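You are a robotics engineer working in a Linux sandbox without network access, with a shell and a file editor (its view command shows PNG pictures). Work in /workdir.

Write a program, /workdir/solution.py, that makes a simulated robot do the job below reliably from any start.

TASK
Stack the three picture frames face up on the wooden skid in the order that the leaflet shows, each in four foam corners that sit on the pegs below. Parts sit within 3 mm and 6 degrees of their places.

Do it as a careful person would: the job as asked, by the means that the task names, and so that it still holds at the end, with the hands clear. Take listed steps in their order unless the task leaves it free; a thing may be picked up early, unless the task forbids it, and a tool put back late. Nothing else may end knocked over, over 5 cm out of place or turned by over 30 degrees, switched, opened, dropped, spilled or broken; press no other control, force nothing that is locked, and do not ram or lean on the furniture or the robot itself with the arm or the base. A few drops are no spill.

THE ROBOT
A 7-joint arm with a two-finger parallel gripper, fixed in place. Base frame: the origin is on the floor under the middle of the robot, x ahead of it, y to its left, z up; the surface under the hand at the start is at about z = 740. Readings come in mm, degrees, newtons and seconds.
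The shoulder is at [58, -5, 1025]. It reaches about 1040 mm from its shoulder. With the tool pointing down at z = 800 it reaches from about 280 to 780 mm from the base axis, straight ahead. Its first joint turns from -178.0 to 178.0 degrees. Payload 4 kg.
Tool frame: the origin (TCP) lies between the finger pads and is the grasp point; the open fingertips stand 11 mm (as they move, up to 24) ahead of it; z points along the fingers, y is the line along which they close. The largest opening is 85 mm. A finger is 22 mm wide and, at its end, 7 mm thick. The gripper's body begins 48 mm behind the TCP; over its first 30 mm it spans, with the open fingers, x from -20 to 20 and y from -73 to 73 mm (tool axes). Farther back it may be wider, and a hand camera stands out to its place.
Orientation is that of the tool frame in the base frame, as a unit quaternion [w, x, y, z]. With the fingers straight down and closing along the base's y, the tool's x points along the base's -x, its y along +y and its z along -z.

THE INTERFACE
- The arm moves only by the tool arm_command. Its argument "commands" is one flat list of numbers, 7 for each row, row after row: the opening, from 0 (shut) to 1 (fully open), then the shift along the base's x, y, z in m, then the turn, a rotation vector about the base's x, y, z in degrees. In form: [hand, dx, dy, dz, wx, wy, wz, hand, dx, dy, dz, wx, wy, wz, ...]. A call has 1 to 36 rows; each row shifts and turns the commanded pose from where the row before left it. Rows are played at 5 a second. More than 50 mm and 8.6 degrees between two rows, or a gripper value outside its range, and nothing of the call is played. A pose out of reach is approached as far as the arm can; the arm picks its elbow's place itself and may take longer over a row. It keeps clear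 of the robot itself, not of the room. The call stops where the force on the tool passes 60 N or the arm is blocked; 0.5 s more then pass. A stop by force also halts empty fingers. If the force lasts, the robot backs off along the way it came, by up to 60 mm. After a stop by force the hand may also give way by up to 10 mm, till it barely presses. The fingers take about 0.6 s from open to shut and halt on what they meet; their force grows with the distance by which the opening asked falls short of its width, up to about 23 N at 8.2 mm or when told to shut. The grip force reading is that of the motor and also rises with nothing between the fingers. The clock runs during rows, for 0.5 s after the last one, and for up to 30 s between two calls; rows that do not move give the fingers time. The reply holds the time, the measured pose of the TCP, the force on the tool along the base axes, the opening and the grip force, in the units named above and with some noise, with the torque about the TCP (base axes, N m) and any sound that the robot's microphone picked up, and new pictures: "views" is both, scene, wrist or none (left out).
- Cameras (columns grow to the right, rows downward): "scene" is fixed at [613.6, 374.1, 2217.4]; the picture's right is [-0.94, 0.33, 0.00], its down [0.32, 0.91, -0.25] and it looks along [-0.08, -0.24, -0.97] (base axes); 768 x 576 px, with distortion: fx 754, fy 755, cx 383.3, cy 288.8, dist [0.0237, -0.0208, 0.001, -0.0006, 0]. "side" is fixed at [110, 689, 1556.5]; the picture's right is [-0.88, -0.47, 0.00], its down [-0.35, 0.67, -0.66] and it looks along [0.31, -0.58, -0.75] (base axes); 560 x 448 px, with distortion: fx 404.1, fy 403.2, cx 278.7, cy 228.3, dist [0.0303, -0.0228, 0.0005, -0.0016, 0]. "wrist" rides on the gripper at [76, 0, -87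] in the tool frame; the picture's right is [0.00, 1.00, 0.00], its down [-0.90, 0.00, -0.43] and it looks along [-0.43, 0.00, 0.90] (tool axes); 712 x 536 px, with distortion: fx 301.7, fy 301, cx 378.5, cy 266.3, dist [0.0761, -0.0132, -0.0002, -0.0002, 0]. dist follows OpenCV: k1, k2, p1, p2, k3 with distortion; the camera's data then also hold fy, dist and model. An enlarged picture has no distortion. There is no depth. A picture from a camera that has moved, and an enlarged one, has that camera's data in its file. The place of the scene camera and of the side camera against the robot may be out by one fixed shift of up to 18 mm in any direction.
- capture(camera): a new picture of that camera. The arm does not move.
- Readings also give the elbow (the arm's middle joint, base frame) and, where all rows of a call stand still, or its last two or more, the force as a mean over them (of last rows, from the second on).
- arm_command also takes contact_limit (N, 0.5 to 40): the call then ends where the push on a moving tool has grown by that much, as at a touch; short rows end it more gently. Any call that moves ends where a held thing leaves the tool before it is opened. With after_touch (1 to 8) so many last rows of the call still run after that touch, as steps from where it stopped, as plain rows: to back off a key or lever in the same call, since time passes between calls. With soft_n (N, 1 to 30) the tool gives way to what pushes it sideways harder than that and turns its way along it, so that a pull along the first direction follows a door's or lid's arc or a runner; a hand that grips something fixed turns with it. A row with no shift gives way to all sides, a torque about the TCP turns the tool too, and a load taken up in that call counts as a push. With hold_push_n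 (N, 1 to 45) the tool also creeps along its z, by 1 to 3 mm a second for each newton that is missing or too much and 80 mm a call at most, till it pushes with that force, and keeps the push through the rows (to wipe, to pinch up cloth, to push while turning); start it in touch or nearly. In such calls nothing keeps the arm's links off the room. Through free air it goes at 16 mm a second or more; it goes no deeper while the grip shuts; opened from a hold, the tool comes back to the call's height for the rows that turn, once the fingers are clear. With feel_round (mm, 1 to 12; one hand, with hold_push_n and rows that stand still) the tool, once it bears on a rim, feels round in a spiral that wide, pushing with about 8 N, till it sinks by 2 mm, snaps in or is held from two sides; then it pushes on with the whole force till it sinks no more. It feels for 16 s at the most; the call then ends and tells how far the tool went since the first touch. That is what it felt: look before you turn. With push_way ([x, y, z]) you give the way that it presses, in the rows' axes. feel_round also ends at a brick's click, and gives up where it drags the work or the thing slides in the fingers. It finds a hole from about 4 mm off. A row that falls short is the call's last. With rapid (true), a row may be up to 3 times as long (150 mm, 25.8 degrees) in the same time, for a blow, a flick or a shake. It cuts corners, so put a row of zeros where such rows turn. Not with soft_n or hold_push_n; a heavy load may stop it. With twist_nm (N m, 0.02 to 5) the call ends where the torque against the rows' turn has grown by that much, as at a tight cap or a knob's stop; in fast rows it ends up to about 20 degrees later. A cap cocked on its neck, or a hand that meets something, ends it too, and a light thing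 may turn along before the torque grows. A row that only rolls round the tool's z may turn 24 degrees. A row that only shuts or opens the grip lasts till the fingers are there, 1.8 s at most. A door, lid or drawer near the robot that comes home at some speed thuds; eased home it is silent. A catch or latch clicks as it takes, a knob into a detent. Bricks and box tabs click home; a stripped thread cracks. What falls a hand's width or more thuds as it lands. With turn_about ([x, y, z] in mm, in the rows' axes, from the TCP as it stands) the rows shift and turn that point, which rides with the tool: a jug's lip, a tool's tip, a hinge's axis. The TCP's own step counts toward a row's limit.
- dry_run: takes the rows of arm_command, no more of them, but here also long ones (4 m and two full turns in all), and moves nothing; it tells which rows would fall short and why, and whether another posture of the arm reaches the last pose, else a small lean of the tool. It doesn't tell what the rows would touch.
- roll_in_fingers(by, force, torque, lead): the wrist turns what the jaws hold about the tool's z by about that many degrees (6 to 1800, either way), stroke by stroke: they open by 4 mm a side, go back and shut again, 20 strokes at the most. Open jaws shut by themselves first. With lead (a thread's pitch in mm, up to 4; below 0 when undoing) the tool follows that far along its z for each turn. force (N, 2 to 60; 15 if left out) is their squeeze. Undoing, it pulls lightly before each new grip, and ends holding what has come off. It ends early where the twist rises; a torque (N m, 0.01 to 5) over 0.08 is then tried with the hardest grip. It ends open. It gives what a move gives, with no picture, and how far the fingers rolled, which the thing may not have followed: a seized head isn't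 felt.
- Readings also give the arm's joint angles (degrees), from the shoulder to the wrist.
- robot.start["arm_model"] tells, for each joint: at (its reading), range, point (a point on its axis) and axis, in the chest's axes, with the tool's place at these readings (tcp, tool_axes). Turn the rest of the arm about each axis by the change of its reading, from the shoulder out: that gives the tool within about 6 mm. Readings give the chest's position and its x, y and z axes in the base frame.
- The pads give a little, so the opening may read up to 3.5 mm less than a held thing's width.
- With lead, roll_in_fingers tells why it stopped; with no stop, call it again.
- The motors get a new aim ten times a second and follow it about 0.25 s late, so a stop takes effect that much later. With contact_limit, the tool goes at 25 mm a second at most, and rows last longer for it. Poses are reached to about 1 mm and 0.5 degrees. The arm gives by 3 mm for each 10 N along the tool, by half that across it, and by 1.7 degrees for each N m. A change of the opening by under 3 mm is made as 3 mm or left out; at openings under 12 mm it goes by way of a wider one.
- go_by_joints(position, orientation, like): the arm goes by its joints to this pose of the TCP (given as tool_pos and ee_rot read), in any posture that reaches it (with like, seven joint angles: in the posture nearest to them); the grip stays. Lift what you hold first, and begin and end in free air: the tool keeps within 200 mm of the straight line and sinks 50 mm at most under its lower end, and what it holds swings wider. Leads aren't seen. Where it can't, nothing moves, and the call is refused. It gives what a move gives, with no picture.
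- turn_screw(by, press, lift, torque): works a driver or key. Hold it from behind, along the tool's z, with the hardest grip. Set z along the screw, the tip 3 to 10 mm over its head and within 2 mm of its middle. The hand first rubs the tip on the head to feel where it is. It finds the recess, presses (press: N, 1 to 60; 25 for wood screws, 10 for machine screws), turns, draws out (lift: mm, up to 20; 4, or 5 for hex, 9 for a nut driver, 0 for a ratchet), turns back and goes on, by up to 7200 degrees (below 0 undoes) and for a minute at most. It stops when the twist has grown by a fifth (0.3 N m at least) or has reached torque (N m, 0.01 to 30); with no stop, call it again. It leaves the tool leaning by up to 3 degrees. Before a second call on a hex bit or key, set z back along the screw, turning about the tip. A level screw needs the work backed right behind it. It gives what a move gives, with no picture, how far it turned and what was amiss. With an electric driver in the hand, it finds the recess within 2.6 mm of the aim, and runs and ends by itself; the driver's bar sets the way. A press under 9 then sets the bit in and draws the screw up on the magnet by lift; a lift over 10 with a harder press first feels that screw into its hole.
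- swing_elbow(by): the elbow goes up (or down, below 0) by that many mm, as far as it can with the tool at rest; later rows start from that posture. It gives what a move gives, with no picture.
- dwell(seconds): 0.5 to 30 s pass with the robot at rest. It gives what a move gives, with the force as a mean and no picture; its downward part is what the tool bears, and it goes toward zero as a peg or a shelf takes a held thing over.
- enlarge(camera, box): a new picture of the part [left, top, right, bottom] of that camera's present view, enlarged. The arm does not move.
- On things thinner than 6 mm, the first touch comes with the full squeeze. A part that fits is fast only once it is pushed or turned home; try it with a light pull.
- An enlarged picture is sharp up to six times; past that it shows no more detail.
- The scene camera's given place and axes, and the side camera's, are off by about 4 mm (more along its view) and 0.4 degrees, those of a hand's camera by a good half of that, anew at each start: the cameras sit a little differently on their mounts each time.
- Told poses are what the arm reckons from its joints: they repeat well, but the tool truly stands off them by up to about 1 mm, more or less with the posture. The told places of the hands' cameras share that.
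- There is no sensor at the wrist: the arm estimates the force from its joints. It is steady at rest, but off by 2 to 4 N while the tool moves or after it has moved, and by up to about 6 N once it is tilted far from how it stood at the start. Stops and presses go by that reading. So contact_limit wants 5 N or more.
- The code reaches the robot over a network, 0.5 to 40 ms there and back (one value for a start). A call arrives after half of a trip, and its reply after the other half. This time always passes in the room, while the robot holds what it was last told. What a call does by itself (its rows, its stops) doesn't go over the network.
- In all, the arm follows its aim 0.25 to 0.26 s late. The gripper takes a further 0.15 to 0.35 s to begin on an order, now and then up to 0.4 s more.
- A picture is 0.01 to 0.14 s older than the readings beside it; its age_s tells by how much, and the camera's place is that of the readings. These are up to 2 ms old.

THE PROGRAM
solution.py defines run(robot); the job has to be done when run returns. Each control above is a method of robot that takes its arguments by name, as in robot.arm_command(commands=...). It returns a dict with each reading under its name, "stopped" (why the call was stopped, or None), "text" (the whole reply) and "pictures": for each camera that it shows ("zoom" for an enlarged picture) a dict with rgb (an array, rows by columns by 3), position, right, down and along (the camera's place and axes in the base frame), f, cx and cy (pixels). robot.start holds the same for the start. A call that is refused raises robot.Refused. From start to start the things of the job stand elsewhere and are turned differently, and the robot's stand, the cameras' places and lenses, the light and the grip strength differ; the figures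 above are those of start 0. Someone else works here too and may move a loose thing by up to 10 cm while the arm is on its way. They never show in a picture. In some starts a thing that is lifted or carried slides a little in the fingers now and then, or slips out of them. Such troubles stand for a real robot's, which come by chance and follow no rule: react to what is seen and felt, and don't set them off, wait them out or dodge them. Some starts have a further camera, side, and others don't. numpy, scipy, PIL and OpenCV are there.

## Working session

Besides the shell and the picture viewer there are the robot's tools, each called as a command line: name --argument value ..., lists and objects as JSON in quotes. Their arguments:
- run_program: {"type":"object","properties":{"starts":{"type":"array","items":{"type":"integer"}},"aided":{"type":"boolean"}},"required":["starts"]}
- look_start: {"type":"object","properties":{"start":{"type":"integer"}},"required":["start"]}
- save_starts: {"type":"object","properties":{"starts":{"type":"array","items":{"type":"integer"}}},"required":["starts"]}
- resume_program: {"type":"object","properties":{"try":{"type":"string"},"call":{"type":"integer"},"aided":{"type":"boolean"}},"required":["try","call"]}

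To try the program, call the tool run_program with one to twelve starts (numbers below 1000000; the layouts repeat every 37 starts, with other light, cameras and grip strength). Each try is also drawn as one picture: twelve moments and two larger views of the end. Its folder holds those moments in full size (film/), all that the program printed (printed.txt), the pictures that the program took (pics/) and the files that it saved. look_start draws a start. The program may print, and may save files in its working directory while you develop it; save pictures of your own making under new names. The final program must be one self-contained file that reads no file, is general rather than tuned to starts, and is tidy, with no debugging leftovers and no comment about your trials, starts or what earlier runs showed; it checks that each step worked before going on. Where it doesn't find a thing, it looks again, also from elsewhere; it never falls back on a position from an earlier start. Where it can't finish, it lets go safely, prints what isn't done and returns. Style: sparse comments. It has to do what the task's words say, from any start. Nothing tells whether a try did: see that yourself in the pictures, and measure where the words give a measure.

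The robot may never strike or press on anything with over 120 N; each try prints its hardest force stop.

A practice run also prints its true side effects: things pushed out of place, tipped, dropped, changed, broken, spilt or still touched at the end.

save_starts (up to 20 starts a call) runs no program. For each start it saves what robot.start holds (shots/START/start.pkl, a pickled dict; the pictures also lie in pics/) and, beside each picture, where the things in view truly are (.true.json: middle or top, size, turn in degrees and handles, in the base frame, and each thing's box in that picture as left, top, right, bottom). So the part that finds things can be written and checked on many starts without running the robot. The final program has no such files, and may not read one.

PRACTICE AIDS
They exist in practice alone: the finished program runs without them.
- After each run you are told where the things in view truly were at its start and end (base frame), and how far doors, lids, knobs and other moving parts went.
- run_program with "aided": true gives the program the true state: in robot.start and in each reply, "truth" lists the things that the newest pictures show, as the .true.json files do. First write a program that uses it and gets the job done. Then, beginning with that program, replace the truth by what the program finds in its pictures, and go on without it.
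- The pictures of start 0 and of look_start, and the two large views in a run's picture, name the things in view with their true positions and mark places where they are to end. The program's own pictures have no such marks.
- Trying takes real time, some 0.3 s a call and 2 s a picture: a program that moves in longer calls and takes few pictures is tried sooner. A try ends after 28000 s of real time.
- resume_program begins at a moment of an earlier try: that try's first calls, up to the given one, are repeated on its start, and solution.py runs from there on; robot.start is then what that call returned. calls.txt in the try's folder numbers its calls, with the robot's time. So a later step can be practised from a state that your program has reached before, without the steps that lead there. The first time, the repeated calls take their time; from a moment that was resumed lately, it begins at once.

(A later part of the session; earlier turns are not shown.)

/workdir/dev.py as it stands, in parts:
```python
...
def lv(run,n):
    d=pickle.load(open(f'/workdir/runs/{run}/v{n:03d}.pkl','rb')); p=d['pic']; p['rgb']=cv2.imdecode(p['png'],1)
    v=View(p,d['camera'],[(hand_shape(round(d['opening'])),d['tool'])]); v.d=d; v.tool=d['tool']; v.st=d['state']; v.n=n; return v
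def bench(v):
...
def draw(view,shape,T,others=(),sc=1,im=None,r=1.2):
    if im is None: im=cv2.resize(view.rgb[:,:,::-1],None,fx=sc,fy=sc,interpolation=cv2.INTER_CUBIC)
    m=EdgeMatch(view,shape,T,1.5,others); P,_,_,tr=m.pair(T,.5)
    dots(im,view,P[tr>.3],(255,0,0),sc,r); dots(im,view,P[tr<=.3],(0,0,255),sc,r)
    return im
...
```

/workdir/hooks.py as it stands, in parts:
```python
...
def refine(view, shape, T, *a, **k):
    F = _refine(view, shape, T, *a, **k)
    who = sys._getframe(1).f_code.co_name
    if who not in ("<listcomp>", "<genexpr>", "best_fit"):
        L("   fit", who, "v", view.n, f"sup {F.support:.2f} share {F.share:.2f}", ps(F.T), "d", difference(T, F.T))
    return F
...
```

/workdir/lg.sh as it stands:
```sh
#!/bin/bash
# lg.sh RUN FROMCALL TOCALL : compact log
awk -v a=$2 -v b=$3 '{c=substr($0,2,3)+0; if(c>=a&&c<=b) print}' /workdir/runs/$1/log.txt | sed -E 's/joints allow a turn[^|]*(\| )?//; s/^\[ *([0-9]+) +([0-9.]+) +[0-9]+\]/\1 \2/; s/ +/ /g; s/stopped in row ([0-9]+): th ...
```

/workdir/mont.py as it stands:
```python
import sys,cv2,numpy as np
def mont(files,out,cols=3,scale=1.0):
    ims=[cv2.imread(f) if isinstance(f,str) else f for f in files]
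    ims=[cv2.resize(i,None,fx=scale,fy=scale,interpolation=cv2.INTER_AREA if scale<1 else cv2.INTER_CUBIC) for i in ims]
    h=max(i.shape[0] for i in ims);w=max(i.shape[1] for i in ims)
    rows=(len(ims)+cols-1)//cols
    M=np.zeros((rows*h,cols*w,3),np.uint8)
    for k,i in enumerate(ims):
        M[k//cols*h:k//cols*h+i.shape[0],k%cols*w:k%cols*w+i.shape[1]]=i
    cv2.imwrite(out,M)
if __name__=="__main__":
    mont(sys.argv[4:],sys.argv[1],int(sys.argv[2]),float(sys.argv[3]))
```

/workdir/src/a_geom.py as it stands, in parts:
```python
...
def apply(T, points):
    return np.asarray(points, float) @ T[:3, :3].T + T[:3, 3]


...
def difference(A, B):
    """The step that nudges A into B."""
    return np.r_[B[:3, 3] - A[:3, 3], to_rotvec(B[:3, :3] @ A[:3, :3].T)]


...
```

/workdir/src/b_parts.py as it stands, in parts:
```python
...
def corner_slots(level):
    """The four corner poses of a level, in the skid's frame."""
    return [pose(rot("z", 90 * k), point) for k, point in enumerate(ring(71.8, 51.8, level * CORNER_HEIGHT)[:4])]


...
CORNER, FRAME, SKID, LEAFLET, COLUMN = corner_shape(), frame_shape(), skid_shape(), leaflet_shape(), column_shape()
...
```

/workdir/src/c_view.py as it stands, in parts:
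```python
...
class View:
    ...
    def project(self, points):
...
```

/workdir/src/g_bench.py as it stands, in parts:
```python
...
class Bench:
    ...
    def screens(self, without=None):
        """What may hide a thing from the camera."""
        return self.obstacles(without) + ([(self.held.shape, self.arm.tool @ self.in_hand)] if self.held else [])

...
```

View /workdir/runs/006_start1/film.png

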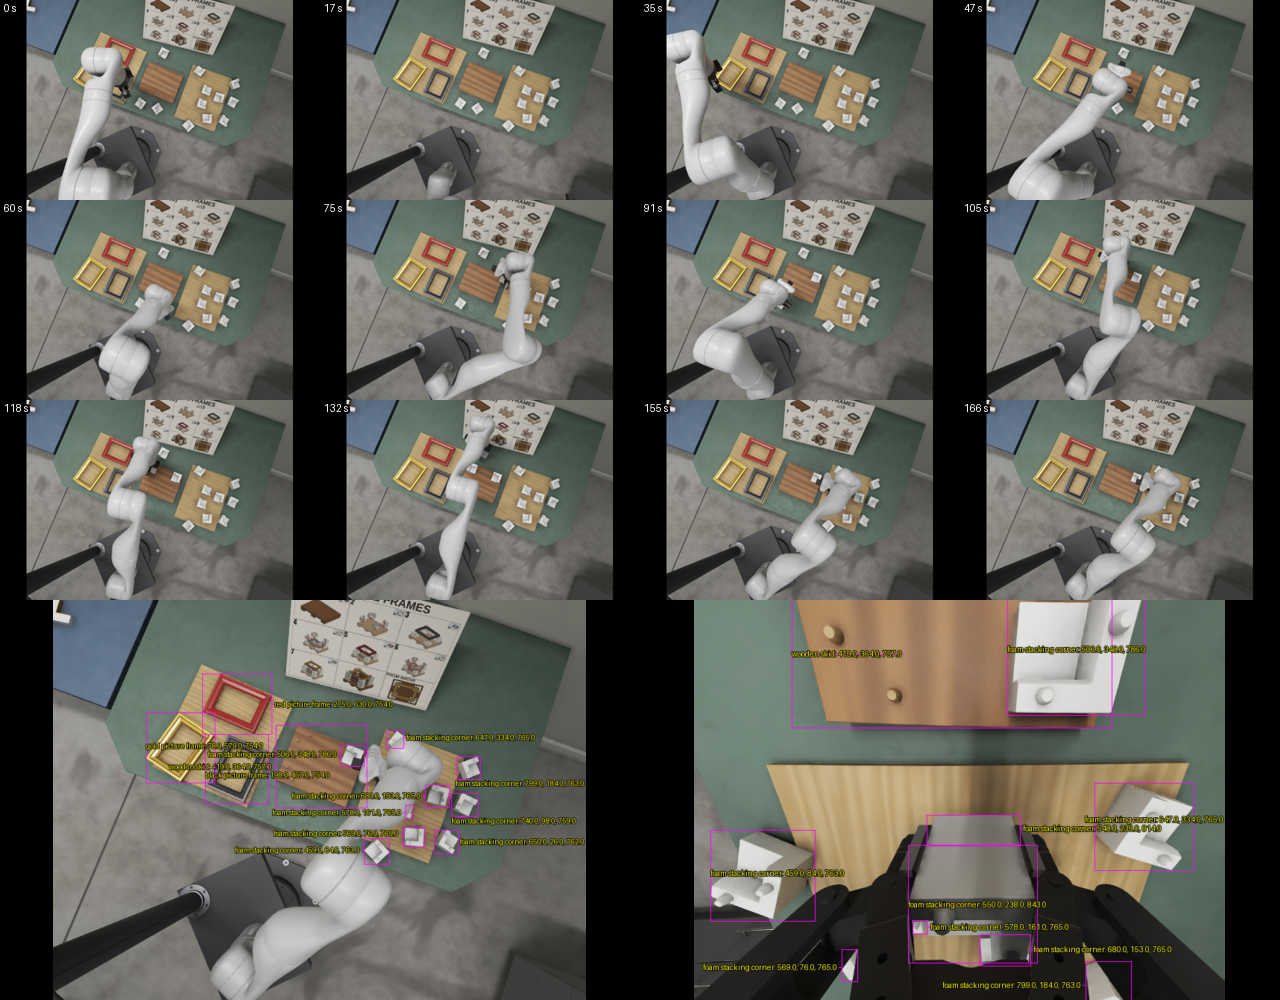

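```bash
cd /workdir; ./lg.sh 006_start1 0 19 | grep -v fit; ./lg.sh 006_start3 0 72 | grep -v "fit find_c"
```

```text
1 1.0 . a 2 [ 247.8 384.1 1070.3] F [0.4, 0.5, -0.8] op 85.2 [ 64 16 0 83 0 81 116] 
2 2.2 . go_by 0 [ 323.6 403.5 1052.1] F [0.2, 1.2, -1.3] op 85.2 [ 52 25 2 74 -11 84 105] 
2 2.2 > survey
3 4.0 . a 6 [ 424.7 316.2 1053.3] F [2.0, 1.3, 0.4] op 85.2 [ 38 26 6 73 -12 84 107] 
3 4.0 > scan
5 4.0 missing {'black': 1, 'red': 1, 'gold': 1, 'corner': 5}
6 10.7 . a 15 [ 538.5 -59.2 1051.3] F [1.9, 1.4, 0.2] op 85.2 [ 1 26 23 74 -20 86 113] 
7 12.5 . go_by 0 [ 538.4 -59.6 1050.9] F [1.4, 0.4, -0.8] op 85.2 [-14 26 -1 73 -10 84 104] 
7 12.5 > scan
8 12.5 missing {'black': 1, 'red': 1, 'gold': 1, 'corner': 2}
9 16.9 . a 8 [ 473.2 -248.8 1052.6] F [1.3, 1.0, 0.2] op 85.2 [-33 26 7 73 -13 85 107] 
9 16.9 > scan
10 16.9 missing {'black': 1, 'red': 1, 'gold': 1, 'corner': 2}
11 22.5 . a 15 [ 521.2 140.8 1052.6] F [0.6, -0.4, 0.0] op 85.2 [ 5 26 -10 73 -5 83 101] 
11 22.5 > scan
12 22.5 missing {'black': 1, 'red': 1, 'gold': 1}
13 27.9 . a 15 [ 264.2 437. 1053.2] F [1.8, -0.1, -0.2] op 85.2 [ 43 28 -26 72 2 83 95] 
14 29.8 . go_by 0 [ 264.2 436.9 1053. ] F [1.8, -0.5, -0.3] op 85.2 [ 59 26 1 73 -10 84 105] 
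14 29.8 > scan
15 29.8 missing {'gold': 1}
16 34.6 . a 8 [ 68.1 482.4 1052.2] F [2.0, 1.2, -0.8] op 85.2 [ 78 26 -8 73 -6 84 102] 
16 34.6 > scan
17 34.6 missing {}
17 34.6 missing {}
17 34.6 > read_leaflet
18 40.9 . a 16 [ 413. 274.1 1145.3] F [1.5, 1.4, 0.5] op 85.2 [ 38 -9 18 116 -44 39 147] 
1 0.9 . a 2 [ 461.4 -91.9 1070.3] F [0.0, -1.8, -0.6] op 85.2 [ 11 15 32 87 -8 81 -158] 
2 14.8 . go_by 0 [ 514.6 -166.7 1052.6] F [0.8, -1.0, 0.9] op 85.2 [-28 26 -2 72 -8 84 104] 
2 14.8 > survey
3 16.3 . a 5 [ 539.8 -59.9 1052.2] F [0.0, -2.3, 0.4] op 85.2 [-18 26 -7 73 -6 83 102] 
3 16.3 > scan
4 16.3 missing {'skid': 1, 'black': 1, 'red': 1, 'gold': 1, 'corner': 3}
5 21.4 . a 8 [ 473.9 -251.8 1052.5] F [1.6, -0.9, 0.8] op 85.2 [-36 26 3 73 -11 84 106] 
5 21.4 > scan
6 21.4 missing {'skid': 1, 'black': 1, 'red': 1, 'gold': 1, 'corner': 3}
7 27.2 . a 15 [ 523.1 141. 1051.7] F [0.9, -1.9, -0.5] op 85.2 [ 1 27 -16 72 -3 83 99] 
7 27.2 > scan
8 27.2 fit wide_search v 3 sup 0.74 share 0.86 [433.9 264.6 764.4] yaw 33.3 tilt 0.2 d [ 1.6 0.7 -2.6 0.1 -0.1 0.3]
9 27.2 fit find_skid v 4 sup 0.80 share 0.90 [434. 264.6 763.9] yaw 33.3 tilt 0.2 d [ 0.2 -0. -0.5 0.1 0.1 0. ]
9 27.2 missing {'black': 1, 'red': 1, 'gold': 1}
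10 31.8 . a 8 [ 426.7 315.8 1052.4] F [1.0, -1.6, 0.7] op 85.2 [ 21 28 -22 72 0 83 96] 
11 33.6 . go_by 0 [ 426.3 316.2 1052.6] F [-0.1, -0.3, -0.9] op 85.2 [ 35 26 2 73 -11 84 105] 
11 33.6 > scan
12 33.6 fit wide_search v 5 sup 0.55 share 0.87 [257.4 377.7 744.8] yaw 44.1 tilt 0.4 d [-1.1 1. -1.2 -0. -0.4 -0.9]
12 33.6 missing {'red': 1, 'gold': 1}
13 38.2 . a 8 [ 266.4 437.2 1052.4] F [-0.5, -1.1, 0.6] op 85.2 [ 53 26 -9 72 -6 84 101] 
13 38.2 > scan
14 38.2 fit wide_search v 6 sup 0.51 share 0.88 [299.2 583.5 743.2] yaw 138.4 tilt 0.2 d [ 0.4 1.7 -2.8 -0.1 0.1 0.4]
14 38.2 fit wide_search v 6 sup 0.52 share 0.88 [255.8 378. 743.4] yaw 44.1 tilt 0.6 d [ 2. 0.2 -2.6 -0.6 -0.1 -0.9]
14 38.2 missing {'gold': 1}
15 43.0 . a 8 [ 70.3 484. 1052.8] F [1.0, 0.5, 0.1] op 85.2 [ 73 27 -16 72 -3 83 99] 
15 43.0 > scan
16 43.0 fit wide_search v 7 sup 0.59 share 0.84 [ 57.6 509.6 741.9] yaw 154.0 tilt 1.8 d [ 0.1 -1. -4.1 -1.2 -1.3 1. ]
16 43.0 fit wide_search v 7 sup 0.43 share 0.88 [290.8 580.3 748.3] yaw 139.6 tilt 4.0 d [-3.7 0.7 2.3 3.9 -0.9 1.5]
16 43.0 missing {}
16 43.0 missing {}
16 43.0 > read_leaflet
17 50.5 . a 19 [ 457.6 206. 1146.3] F [1.8, -2.7, 1.5] op 85.2 [ 24 -8 15 116 -46 41 149] 
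18 50.5 fit read_leaflet v 8 sup 0.83 share 0.77 [609.2 445.9 742.2] yaw 36.0 tilt 0.0 d [-4.3 -0.3 2.2 0. 0. 0.8]
19 50.5 < read_leaflet [black, red, gold]
19 50.5 > calibrate
20 53.1 . a 9 [469.3 214.9 996.2] F [1.2, -0.8, 1.5] op 85.2 [ 28 24 10 86 -14 74 111] 
22 56.9 . a 16 [385.1 229.6 996.6] F [2.7, -2.4, 0.6] op 85.2 [ 56 8 25 108 -5 54 6] 
23 58.8 . go_by 0 [384.8 229.4 996.4] F [1.0, -1.7, 0.4] op 85.2 [ 37 8 3 108 -1 54 1] 
25 62.7 . a 17 [399. 314.7 996.5] F [1.0, -1.7, -0.4] op 85.2 [ 58 25 13 85 5 73 -102] 
26 62.7 mount [0.88, -1.87, -2.71, 0.13, -0.03, 0.03] [431.1 263.5 767. ] yaw 33.3 tilt 0.0 0.77
26 62.7 < calibrate True
26 62.7 > fill corner [[-71.8 -51.8 0. ] yaw 0.0 tilt 0.0]
26 62.7 > choose corner [[-71.8 -51.8 0. ] yaw 0.0 tilt 0.0]
26 62.7 < choose [<corner [558.2 111.1 745.2] yaw 137.0 tilt 1.0>, <plan w48.0 o64.0 c0.0 lean 1 roll 34 slot [-71.8 -51.8 0. ]>]
27 65.0 . a 4 [398.9 313.7 996.4] F [1.3, -1.9, 0.9] op 64.0 [ 58 25 13 85 5 72 -102] 
28 69.1 . a 18 [569.7 121.1 843.3] F [0.5, 0.0, 0.4] op 64.0 [ 4 42 -14 86 10 54 26] 
28 69.1 > scan
29 69.1 missing {}
30 69.1 best locate v 14 sup 0.70 share 0.60 [555.6 111.4 745.7] yaw 136.4 tilt 0.2
30 69.1 > take <corner [555.6 111.4 745.7] yaw 136.4 tilt 0.2> <plan w48.0 o64.0 c0.0 lean 0 roll 33 slot [-71.8 -51.8 0. ]>
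31 70.9 . a 2 [565.4 120.7 844.2] F [1.8, -0.9, 1.2] op 64.0 [ 5 41 -13 87 11 53 25] 
32 74.6 . a 16 [565.3 120.9 774.1] F [0.3, -0.6, 1.3] op 64.0 [ 6 48 -12 90 12 44 23] 
33 76.5 . a 4 [565.5 120.7 774.7] F [1.3, -0.6, 3.2] op 46.0 [ 6 47 -12 90 12 44 23] 
34 78.0 . a 5 [565.3 120.6 834. ] F [1.0, 0.2, -0.5] op 46.0 [ 5 42 -13 88 11 51 24] 
34 78.0 > put [-71.8 -51.8 0. ] yaw 0.0 tilt 0.0
35 81.9 . a 17 [382.2 207.7 850.1] F [2.1, -1.7, 0.4] op 45.6 [ 44 26 15 115 -10 40 -79] 
37 81.9 fit measure_held v 16 sup 0.71 share 0.51 [374.2 218.3 821.2] yaw 33.2 tilt 0.6 d [-0.2 -1.1 -0.6 0.2 0.6 -0.3]
37 81.9 fit measure_stack v 15 sup 0.75 share 0.62 [431.7 263.4 766.9] yaw 33.3 tilt 0.1 d [ 0.6 -0.1 -0.1 -0.1 0. 0. ]
37 81.9 fit find_seat v 16 sup 0.72 share 0.27 [431.7 263.6 767. ] yaw 33.3 tilt 0.1 d [-0. 0.2 0.2 -0. -0. 0. ]
37 81.9 > press_home [400.1 180.9 767.1] yaw 33.3 tilt 0.1
38 83.9 . a 7 [408.2 170.4 807.7] F [1.2, -1.2, 1.7] op 45.6 [ 37 32 14 117 -12 32 -71] 
39 83.9 fit measure_held v 17 sup 0.74 share 0.50 [400.4 180.9 778.4] yaw 33.2 tilt 0.4 d [-0.2 0.1 -0.2 -0.1 -0. -0.1]
40 85.7 . a 6 [408.7 170.5 795.7] F [0.5, -0.3, 5.9] op 47.2 [ 36 33 13 117 -13 30 -70] 
40 85.7 < press_home True
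40 85.7 > let_go
41 87.8 . a 4 [408.7 170.4 795.7] F [0.9, -1.4, 1.1] op 64.0 [ 36 33 13 117 -13 30 -70] 
42 89.3 . a 5 [408.1 170.6 848.1] F [-0.3, -0.7, -0.6] op 64.0 [ 38 27 16 115 -10 40 -72] 
42 89.3 < let_go <corner [400.7 181. 766.5] yaw 33.3 tilt 0.2>
43 90.4 . a 3 [382.2 207.3 849.3] F [0.8, -1.4, -0.1] op 64.0 [ 44 26 15 116 -11 39 -79] 
44 90.4 fit put v 18 sup 0.75 share 0.45 [400.4 181. 765.3] yaw 33.2 tilt 1.2 d [ 0.3 0.2 -1.8 0.5 1.1 -0.1]
44 90.4 > fill corner [[ 71.8 -51.8 0. ] yaw 90.0 tilt 0.0]
44 90.4 > choose corner [[ 71.8 -51.8 0. ] yaw 90.0 tilt 0.0]
44 90.4 < choose [<corner [644.4 206.8 744.6] yaw -129.9 tilt 1.2>, <plan w48.0 o64.0 c0.0 lean 1 roll 30 slot [ 71.8 -51.8 0. ]>]
45 94.6 . a 17 [652.4 217.3 843.8] F [0.8, -1.4, 0.3] op 64.0 [ 15 54 -12 60 11 66 23] 
45 94.6 > scan
46 94.6 missing {}
47 94.6 best locate v 20 sup 0.72 share 0.60 [641.9 205.8 745.4] yaw -129.5 tilt 0.1
47 94.6 > take <corner [641.9 205.8 745.4] yaw -129.5 tilt 0.1> <plan w48.0 o64.0 c0.0 lean 0 roll 30 slot [ 71.8 -51.8 0. ]>
48 96.3 . a 2 [650.3 217.6 843.7] F [1.0, -1.4, 0.5] op 64.0 [ 15 54 -12 59 11 68 24] 
49 100.0 . a 16 [650.1 215.9 772.3] F [0.4, -1.5, 1.9] op 64.0 [ 15 59 -11 62 12 60 23] 
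50 102.0 . a 4 [650.1 215.7 772.5] F [0.2, -1.8, 2.4] op 45.1 [ 15 59 -11 62 12 60 23] 
51 103.5 . a 5 [650.8 216.4 833. ] F [-0.1, -0.8, -0.9] op 45.1 [ 15 55 -12 59 11 67 24] 
51 103.5 > put [ 71.8 -51.8 0. ] yaw 90.0 tilt 0.0
52 107.4 . a 17 [502.8 285. 849.1] F [1.3, -1.8, -0.2] op 45.1 [ 42 41 15 86 -12 54 -80] 
54 107.4 fit measure_held v 22 sup 0.70 share 0.56 [495. 295.4 821.7] yaw 123.3 tilt 0.2 d [-0.1 -1.2 0.9 0.4 -0. -0. ]
54 107.4 fit measure_stack v 21 sup 0.66 share 0.46 [432.4 263.2 767.2] yaw 33.4 tilt 0.1 d [ 0.7 -0.2 0.4 0.1 -0.1 0.2]
54 107.4 fit find_seat v 22 sup 0.73 share 0.27 [432.2 263.7 767.2] yaw 33.2 tilt 0.1 d [-0.3 0.5 -0. -0.1 -0. -0.2]
54 107.4 > press_home [520.6 259.7 767.3] yaw 123.2 tilt 0.1
55 109.4 . a 7 [528.5 249.1 805.8] F [-0.4, 0.7, 1.4] op 45.1 [ 36 45 14 87 -13 49 -74] 
56 109.4 fit measure_held v 23 sup 0.73 share 0.56 [520.8 259.4 778.5] yaw 123.3 tilt 0.4 d [ 0. -0.2 0.1 -0. -0.1 0. ]
57 111.2 . a 6 [528.2 249.8 796.7] F [0.2, -1.3, 0.6] op 46.4 [ 36 46 14 88 -13 48 -74] TOUCH r6
57 111.2 < press_home True
57 111.2 > let_go
58 113.3 . a 4 [528.2 249.8 796.7] F [-0.2, -1.4, 0.2] op 64.0 [ 36 46 14 88 -13 48 -74] 
59 114.8 . a 5 [528.6 249.6 851.4] F [0.9, 0.1, -0.5] op 64.0 [ 37 41 15 85 -12 55 -75] 
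59 114.8 < let_go <corner [520.5 260. 769.4] yaw 123.3 tilt 0.3>
60 115.9 . a 3 [502.9 285.4 848.6] F [0.8, -2.2, 0.9] op 63.6 [ 42 41 15 86 -12 54 -80] 
61 115.9 fit put v 24 sup 0.71 share 0.45 [520.4 261.6 764.1] yaw 122.9 tilt 2.2 d [-0.2 1.9 -3.2 2.2 -0.1 -0.3]
61 115.9 ! TROUBLE in put the corner does not sit in its place
61 115.9 > choose corner [[ 71.8 -51.8 0. ] yaw 90.0 tilt 0.0]
61 115.9 < choose [<corner [501.3 54.7 745.5] yaw -132.2 tilt 1.9>, <plan w48.0 o64.0 c0.0 lean 2 roll 40 slot [ 71.8 -51.8 0. ]>]
62 120.3 . a 18 [514.1 65. 843.8] F [0.4, -0.7, 2.0] op 63.6 [ -2 36 -14 98 10 49 31] 
62 120.3 > scan
63 120.3 missing {}
64 120.3 best locate v 26 sup 0.71 share 0.60 [499.1 54.6 745.4] yaw -132.6 tilt 0.1
64 120.3 > take <corner [499.1 54.6 745.4] yaw -132.6 tilt 0.1> <plan w48.0 o64.0 c0.0 lean 0 roll 39 slot [ 71.8 -51.8 0. ]>
65 122.3 . a 2 [508.3 65.8 843.6] F [2.1, -0.7, 1.1] op 64.0 [ -1 35 -14 101 11 46 29] 
66 125.8 . a 15 [508.6 63.7 773.3] F [-0.7, -1.5, 1.3] op 63.6 [ 0 42 -11 104 13 35 28] 
67 127.7 . a 4 [508.7 63.9 774. ] F [-0.5, -1.5, 1.5] op 44.9 [ 0 42 -11 104 13 35 28] 
68 129.2 . a 5 [508.5 63.8 834.3] F [-0.3, -1.1, 0.1] op 44.9 [ -1 35 -14 102 11 44 29] 
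68 129.2 > put [ 71.8 -51.8 0. ] yaw 90.0 tilt 0.0
69 133.8 . a 20 [503.7 286. 848.4] F [-0.5, -0.5, 0.7] op 44.9 [ 42 41 16 86 -12 55 -79] 
71 133.8 fit measure_held v 28 sup 0.67 share 0.52 [495.7 296.7 820. ] yaw 123.4 tilt 0.5 d [-0.1 -0.9 -0.1 0.6 0.1 -0.1]
71 133.8 fit measure_stack v 27 sup 0.62 share 0.42 [432.4 263. 767.4] yaw 33.4 tilt 0.1 d [-0.1 -0.2 0.2 0. -0. -0. ]
71 133.8 fit find_seat v 28 sup 0.69 share 0.22 [432.3 263.7 767.4] yaw 33.1 tilt 0.1 d [-0.1 0.7 0. -0. -0. -0.3]
71 133.8 > press_home [520.7 259.5 767.6] yaw 123.1 tilt 0.1
72 135.8 . a 7 [529.9 249.3 824.1] F [-5.6, -4.3, 28.7] op 46.0 [ 37 43 15 87 -13 51 -74] 
```

View /workdir/runs/006_start3/film.png

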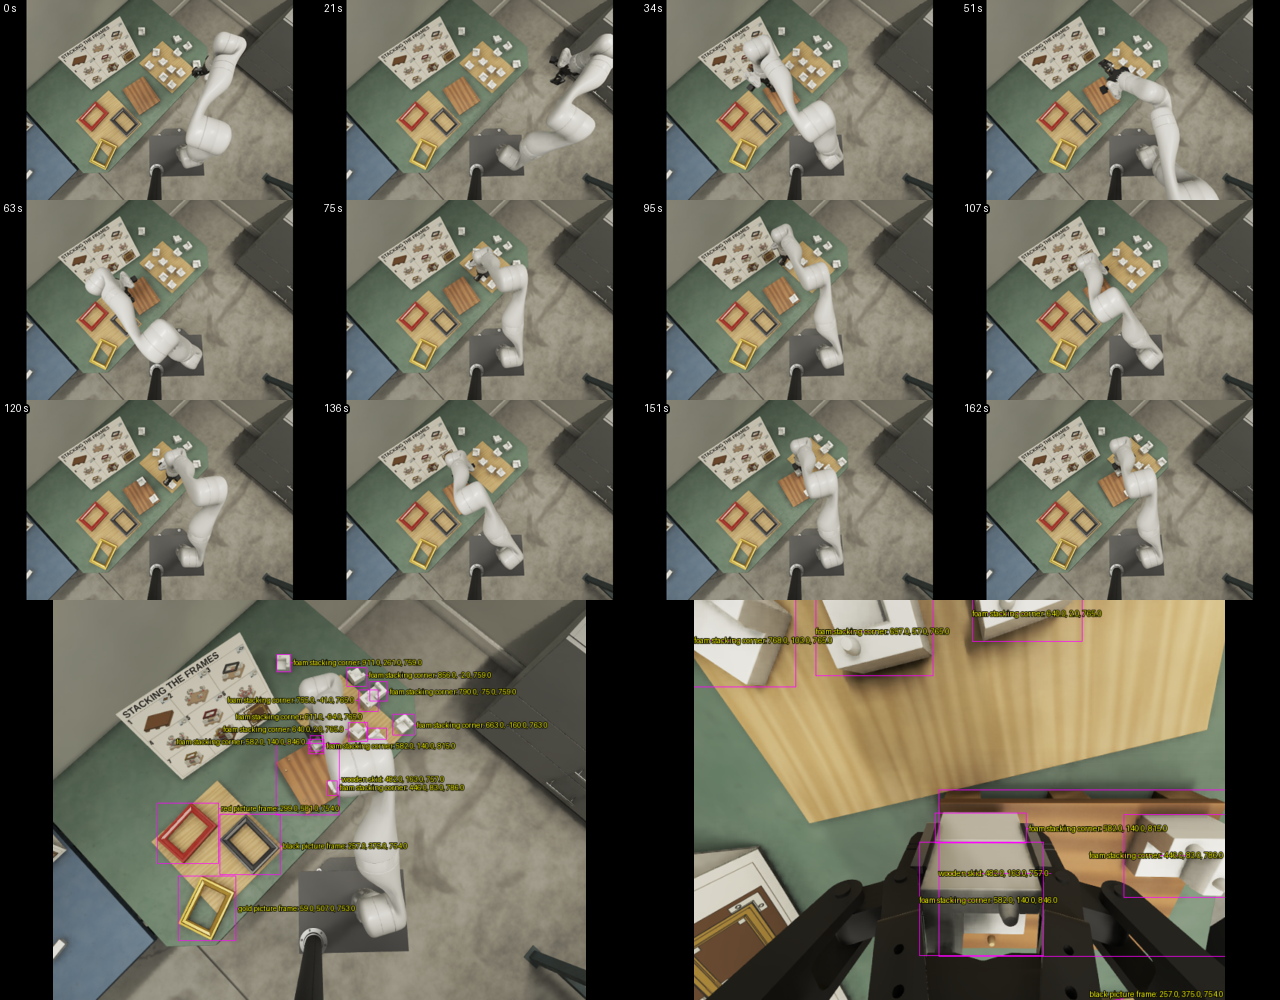

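```bash
cd /workdir; cat > t7.py <<'E'
from dev import *
ims=[]
for run,n,slot in (('006_start1',27,1),('006_start3',24,1),('006_start3',18,0),('006_start1',18,0)):
    v=lv(run,n); b=bench(v); part=b.loose[-1]; seat=b.stack.T@corner_slots(0)[slot]
    F=refine(v,CORNER,seat,(4,2,1),(4,4,4,4,4,4),b.screens(part))
    G=refine(v,CORNER,seat,(2,1),(2,2,.3,.3,.3,2),b.screens(part))
    print(run,n,F.support,difference(seat,F.T),G.support,difference(seat,G.T))
    px=v.project(apply(seat,CORNER.vertices)); lo=(px.min(0)-25).clip(0).astype(int); hi=(px.max(0)+25).astype(int)
    for T in (F.T,G.T):
        im=draw(v,CORNER,T,b.screens(part),sc=1.5,r=1.3); ims.append(im)
mont(ims[:4],'v/a.png',2,.9)
E
python3 t7.py
```

```text
006_start1 27 0.7794696908114847 [ 1.14 -0.26 -2.17 -0.17 -1.56  0.26] 0.6759904984601824 [-0.26  0.01 -0.    0.   -0.04  0.5 ]
006_start3 24 0.7145276408943059 [-0.45  2.   -3.19  2.18 -0.12 -0.53] 0.5962038760825465 [-0.48  0.01 -0.07  0.01  0.   -0.93]
006_start3 18 0.7514958823582321 [ 0.3   0.33 -1.67  0.47  1.05 -0.07] 0.6828643231508776 [ 1.17 -0.08 -0.12  0.09  0.01  0.01]
006_start1 18 0.8272644245844538 [ 0.54  0.7  -0.02  0.16  0.12 -0.4 ] 0.8264785224929704 [ 0.57  0.65 -0.01  0.04  0.04 -0.42]
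```

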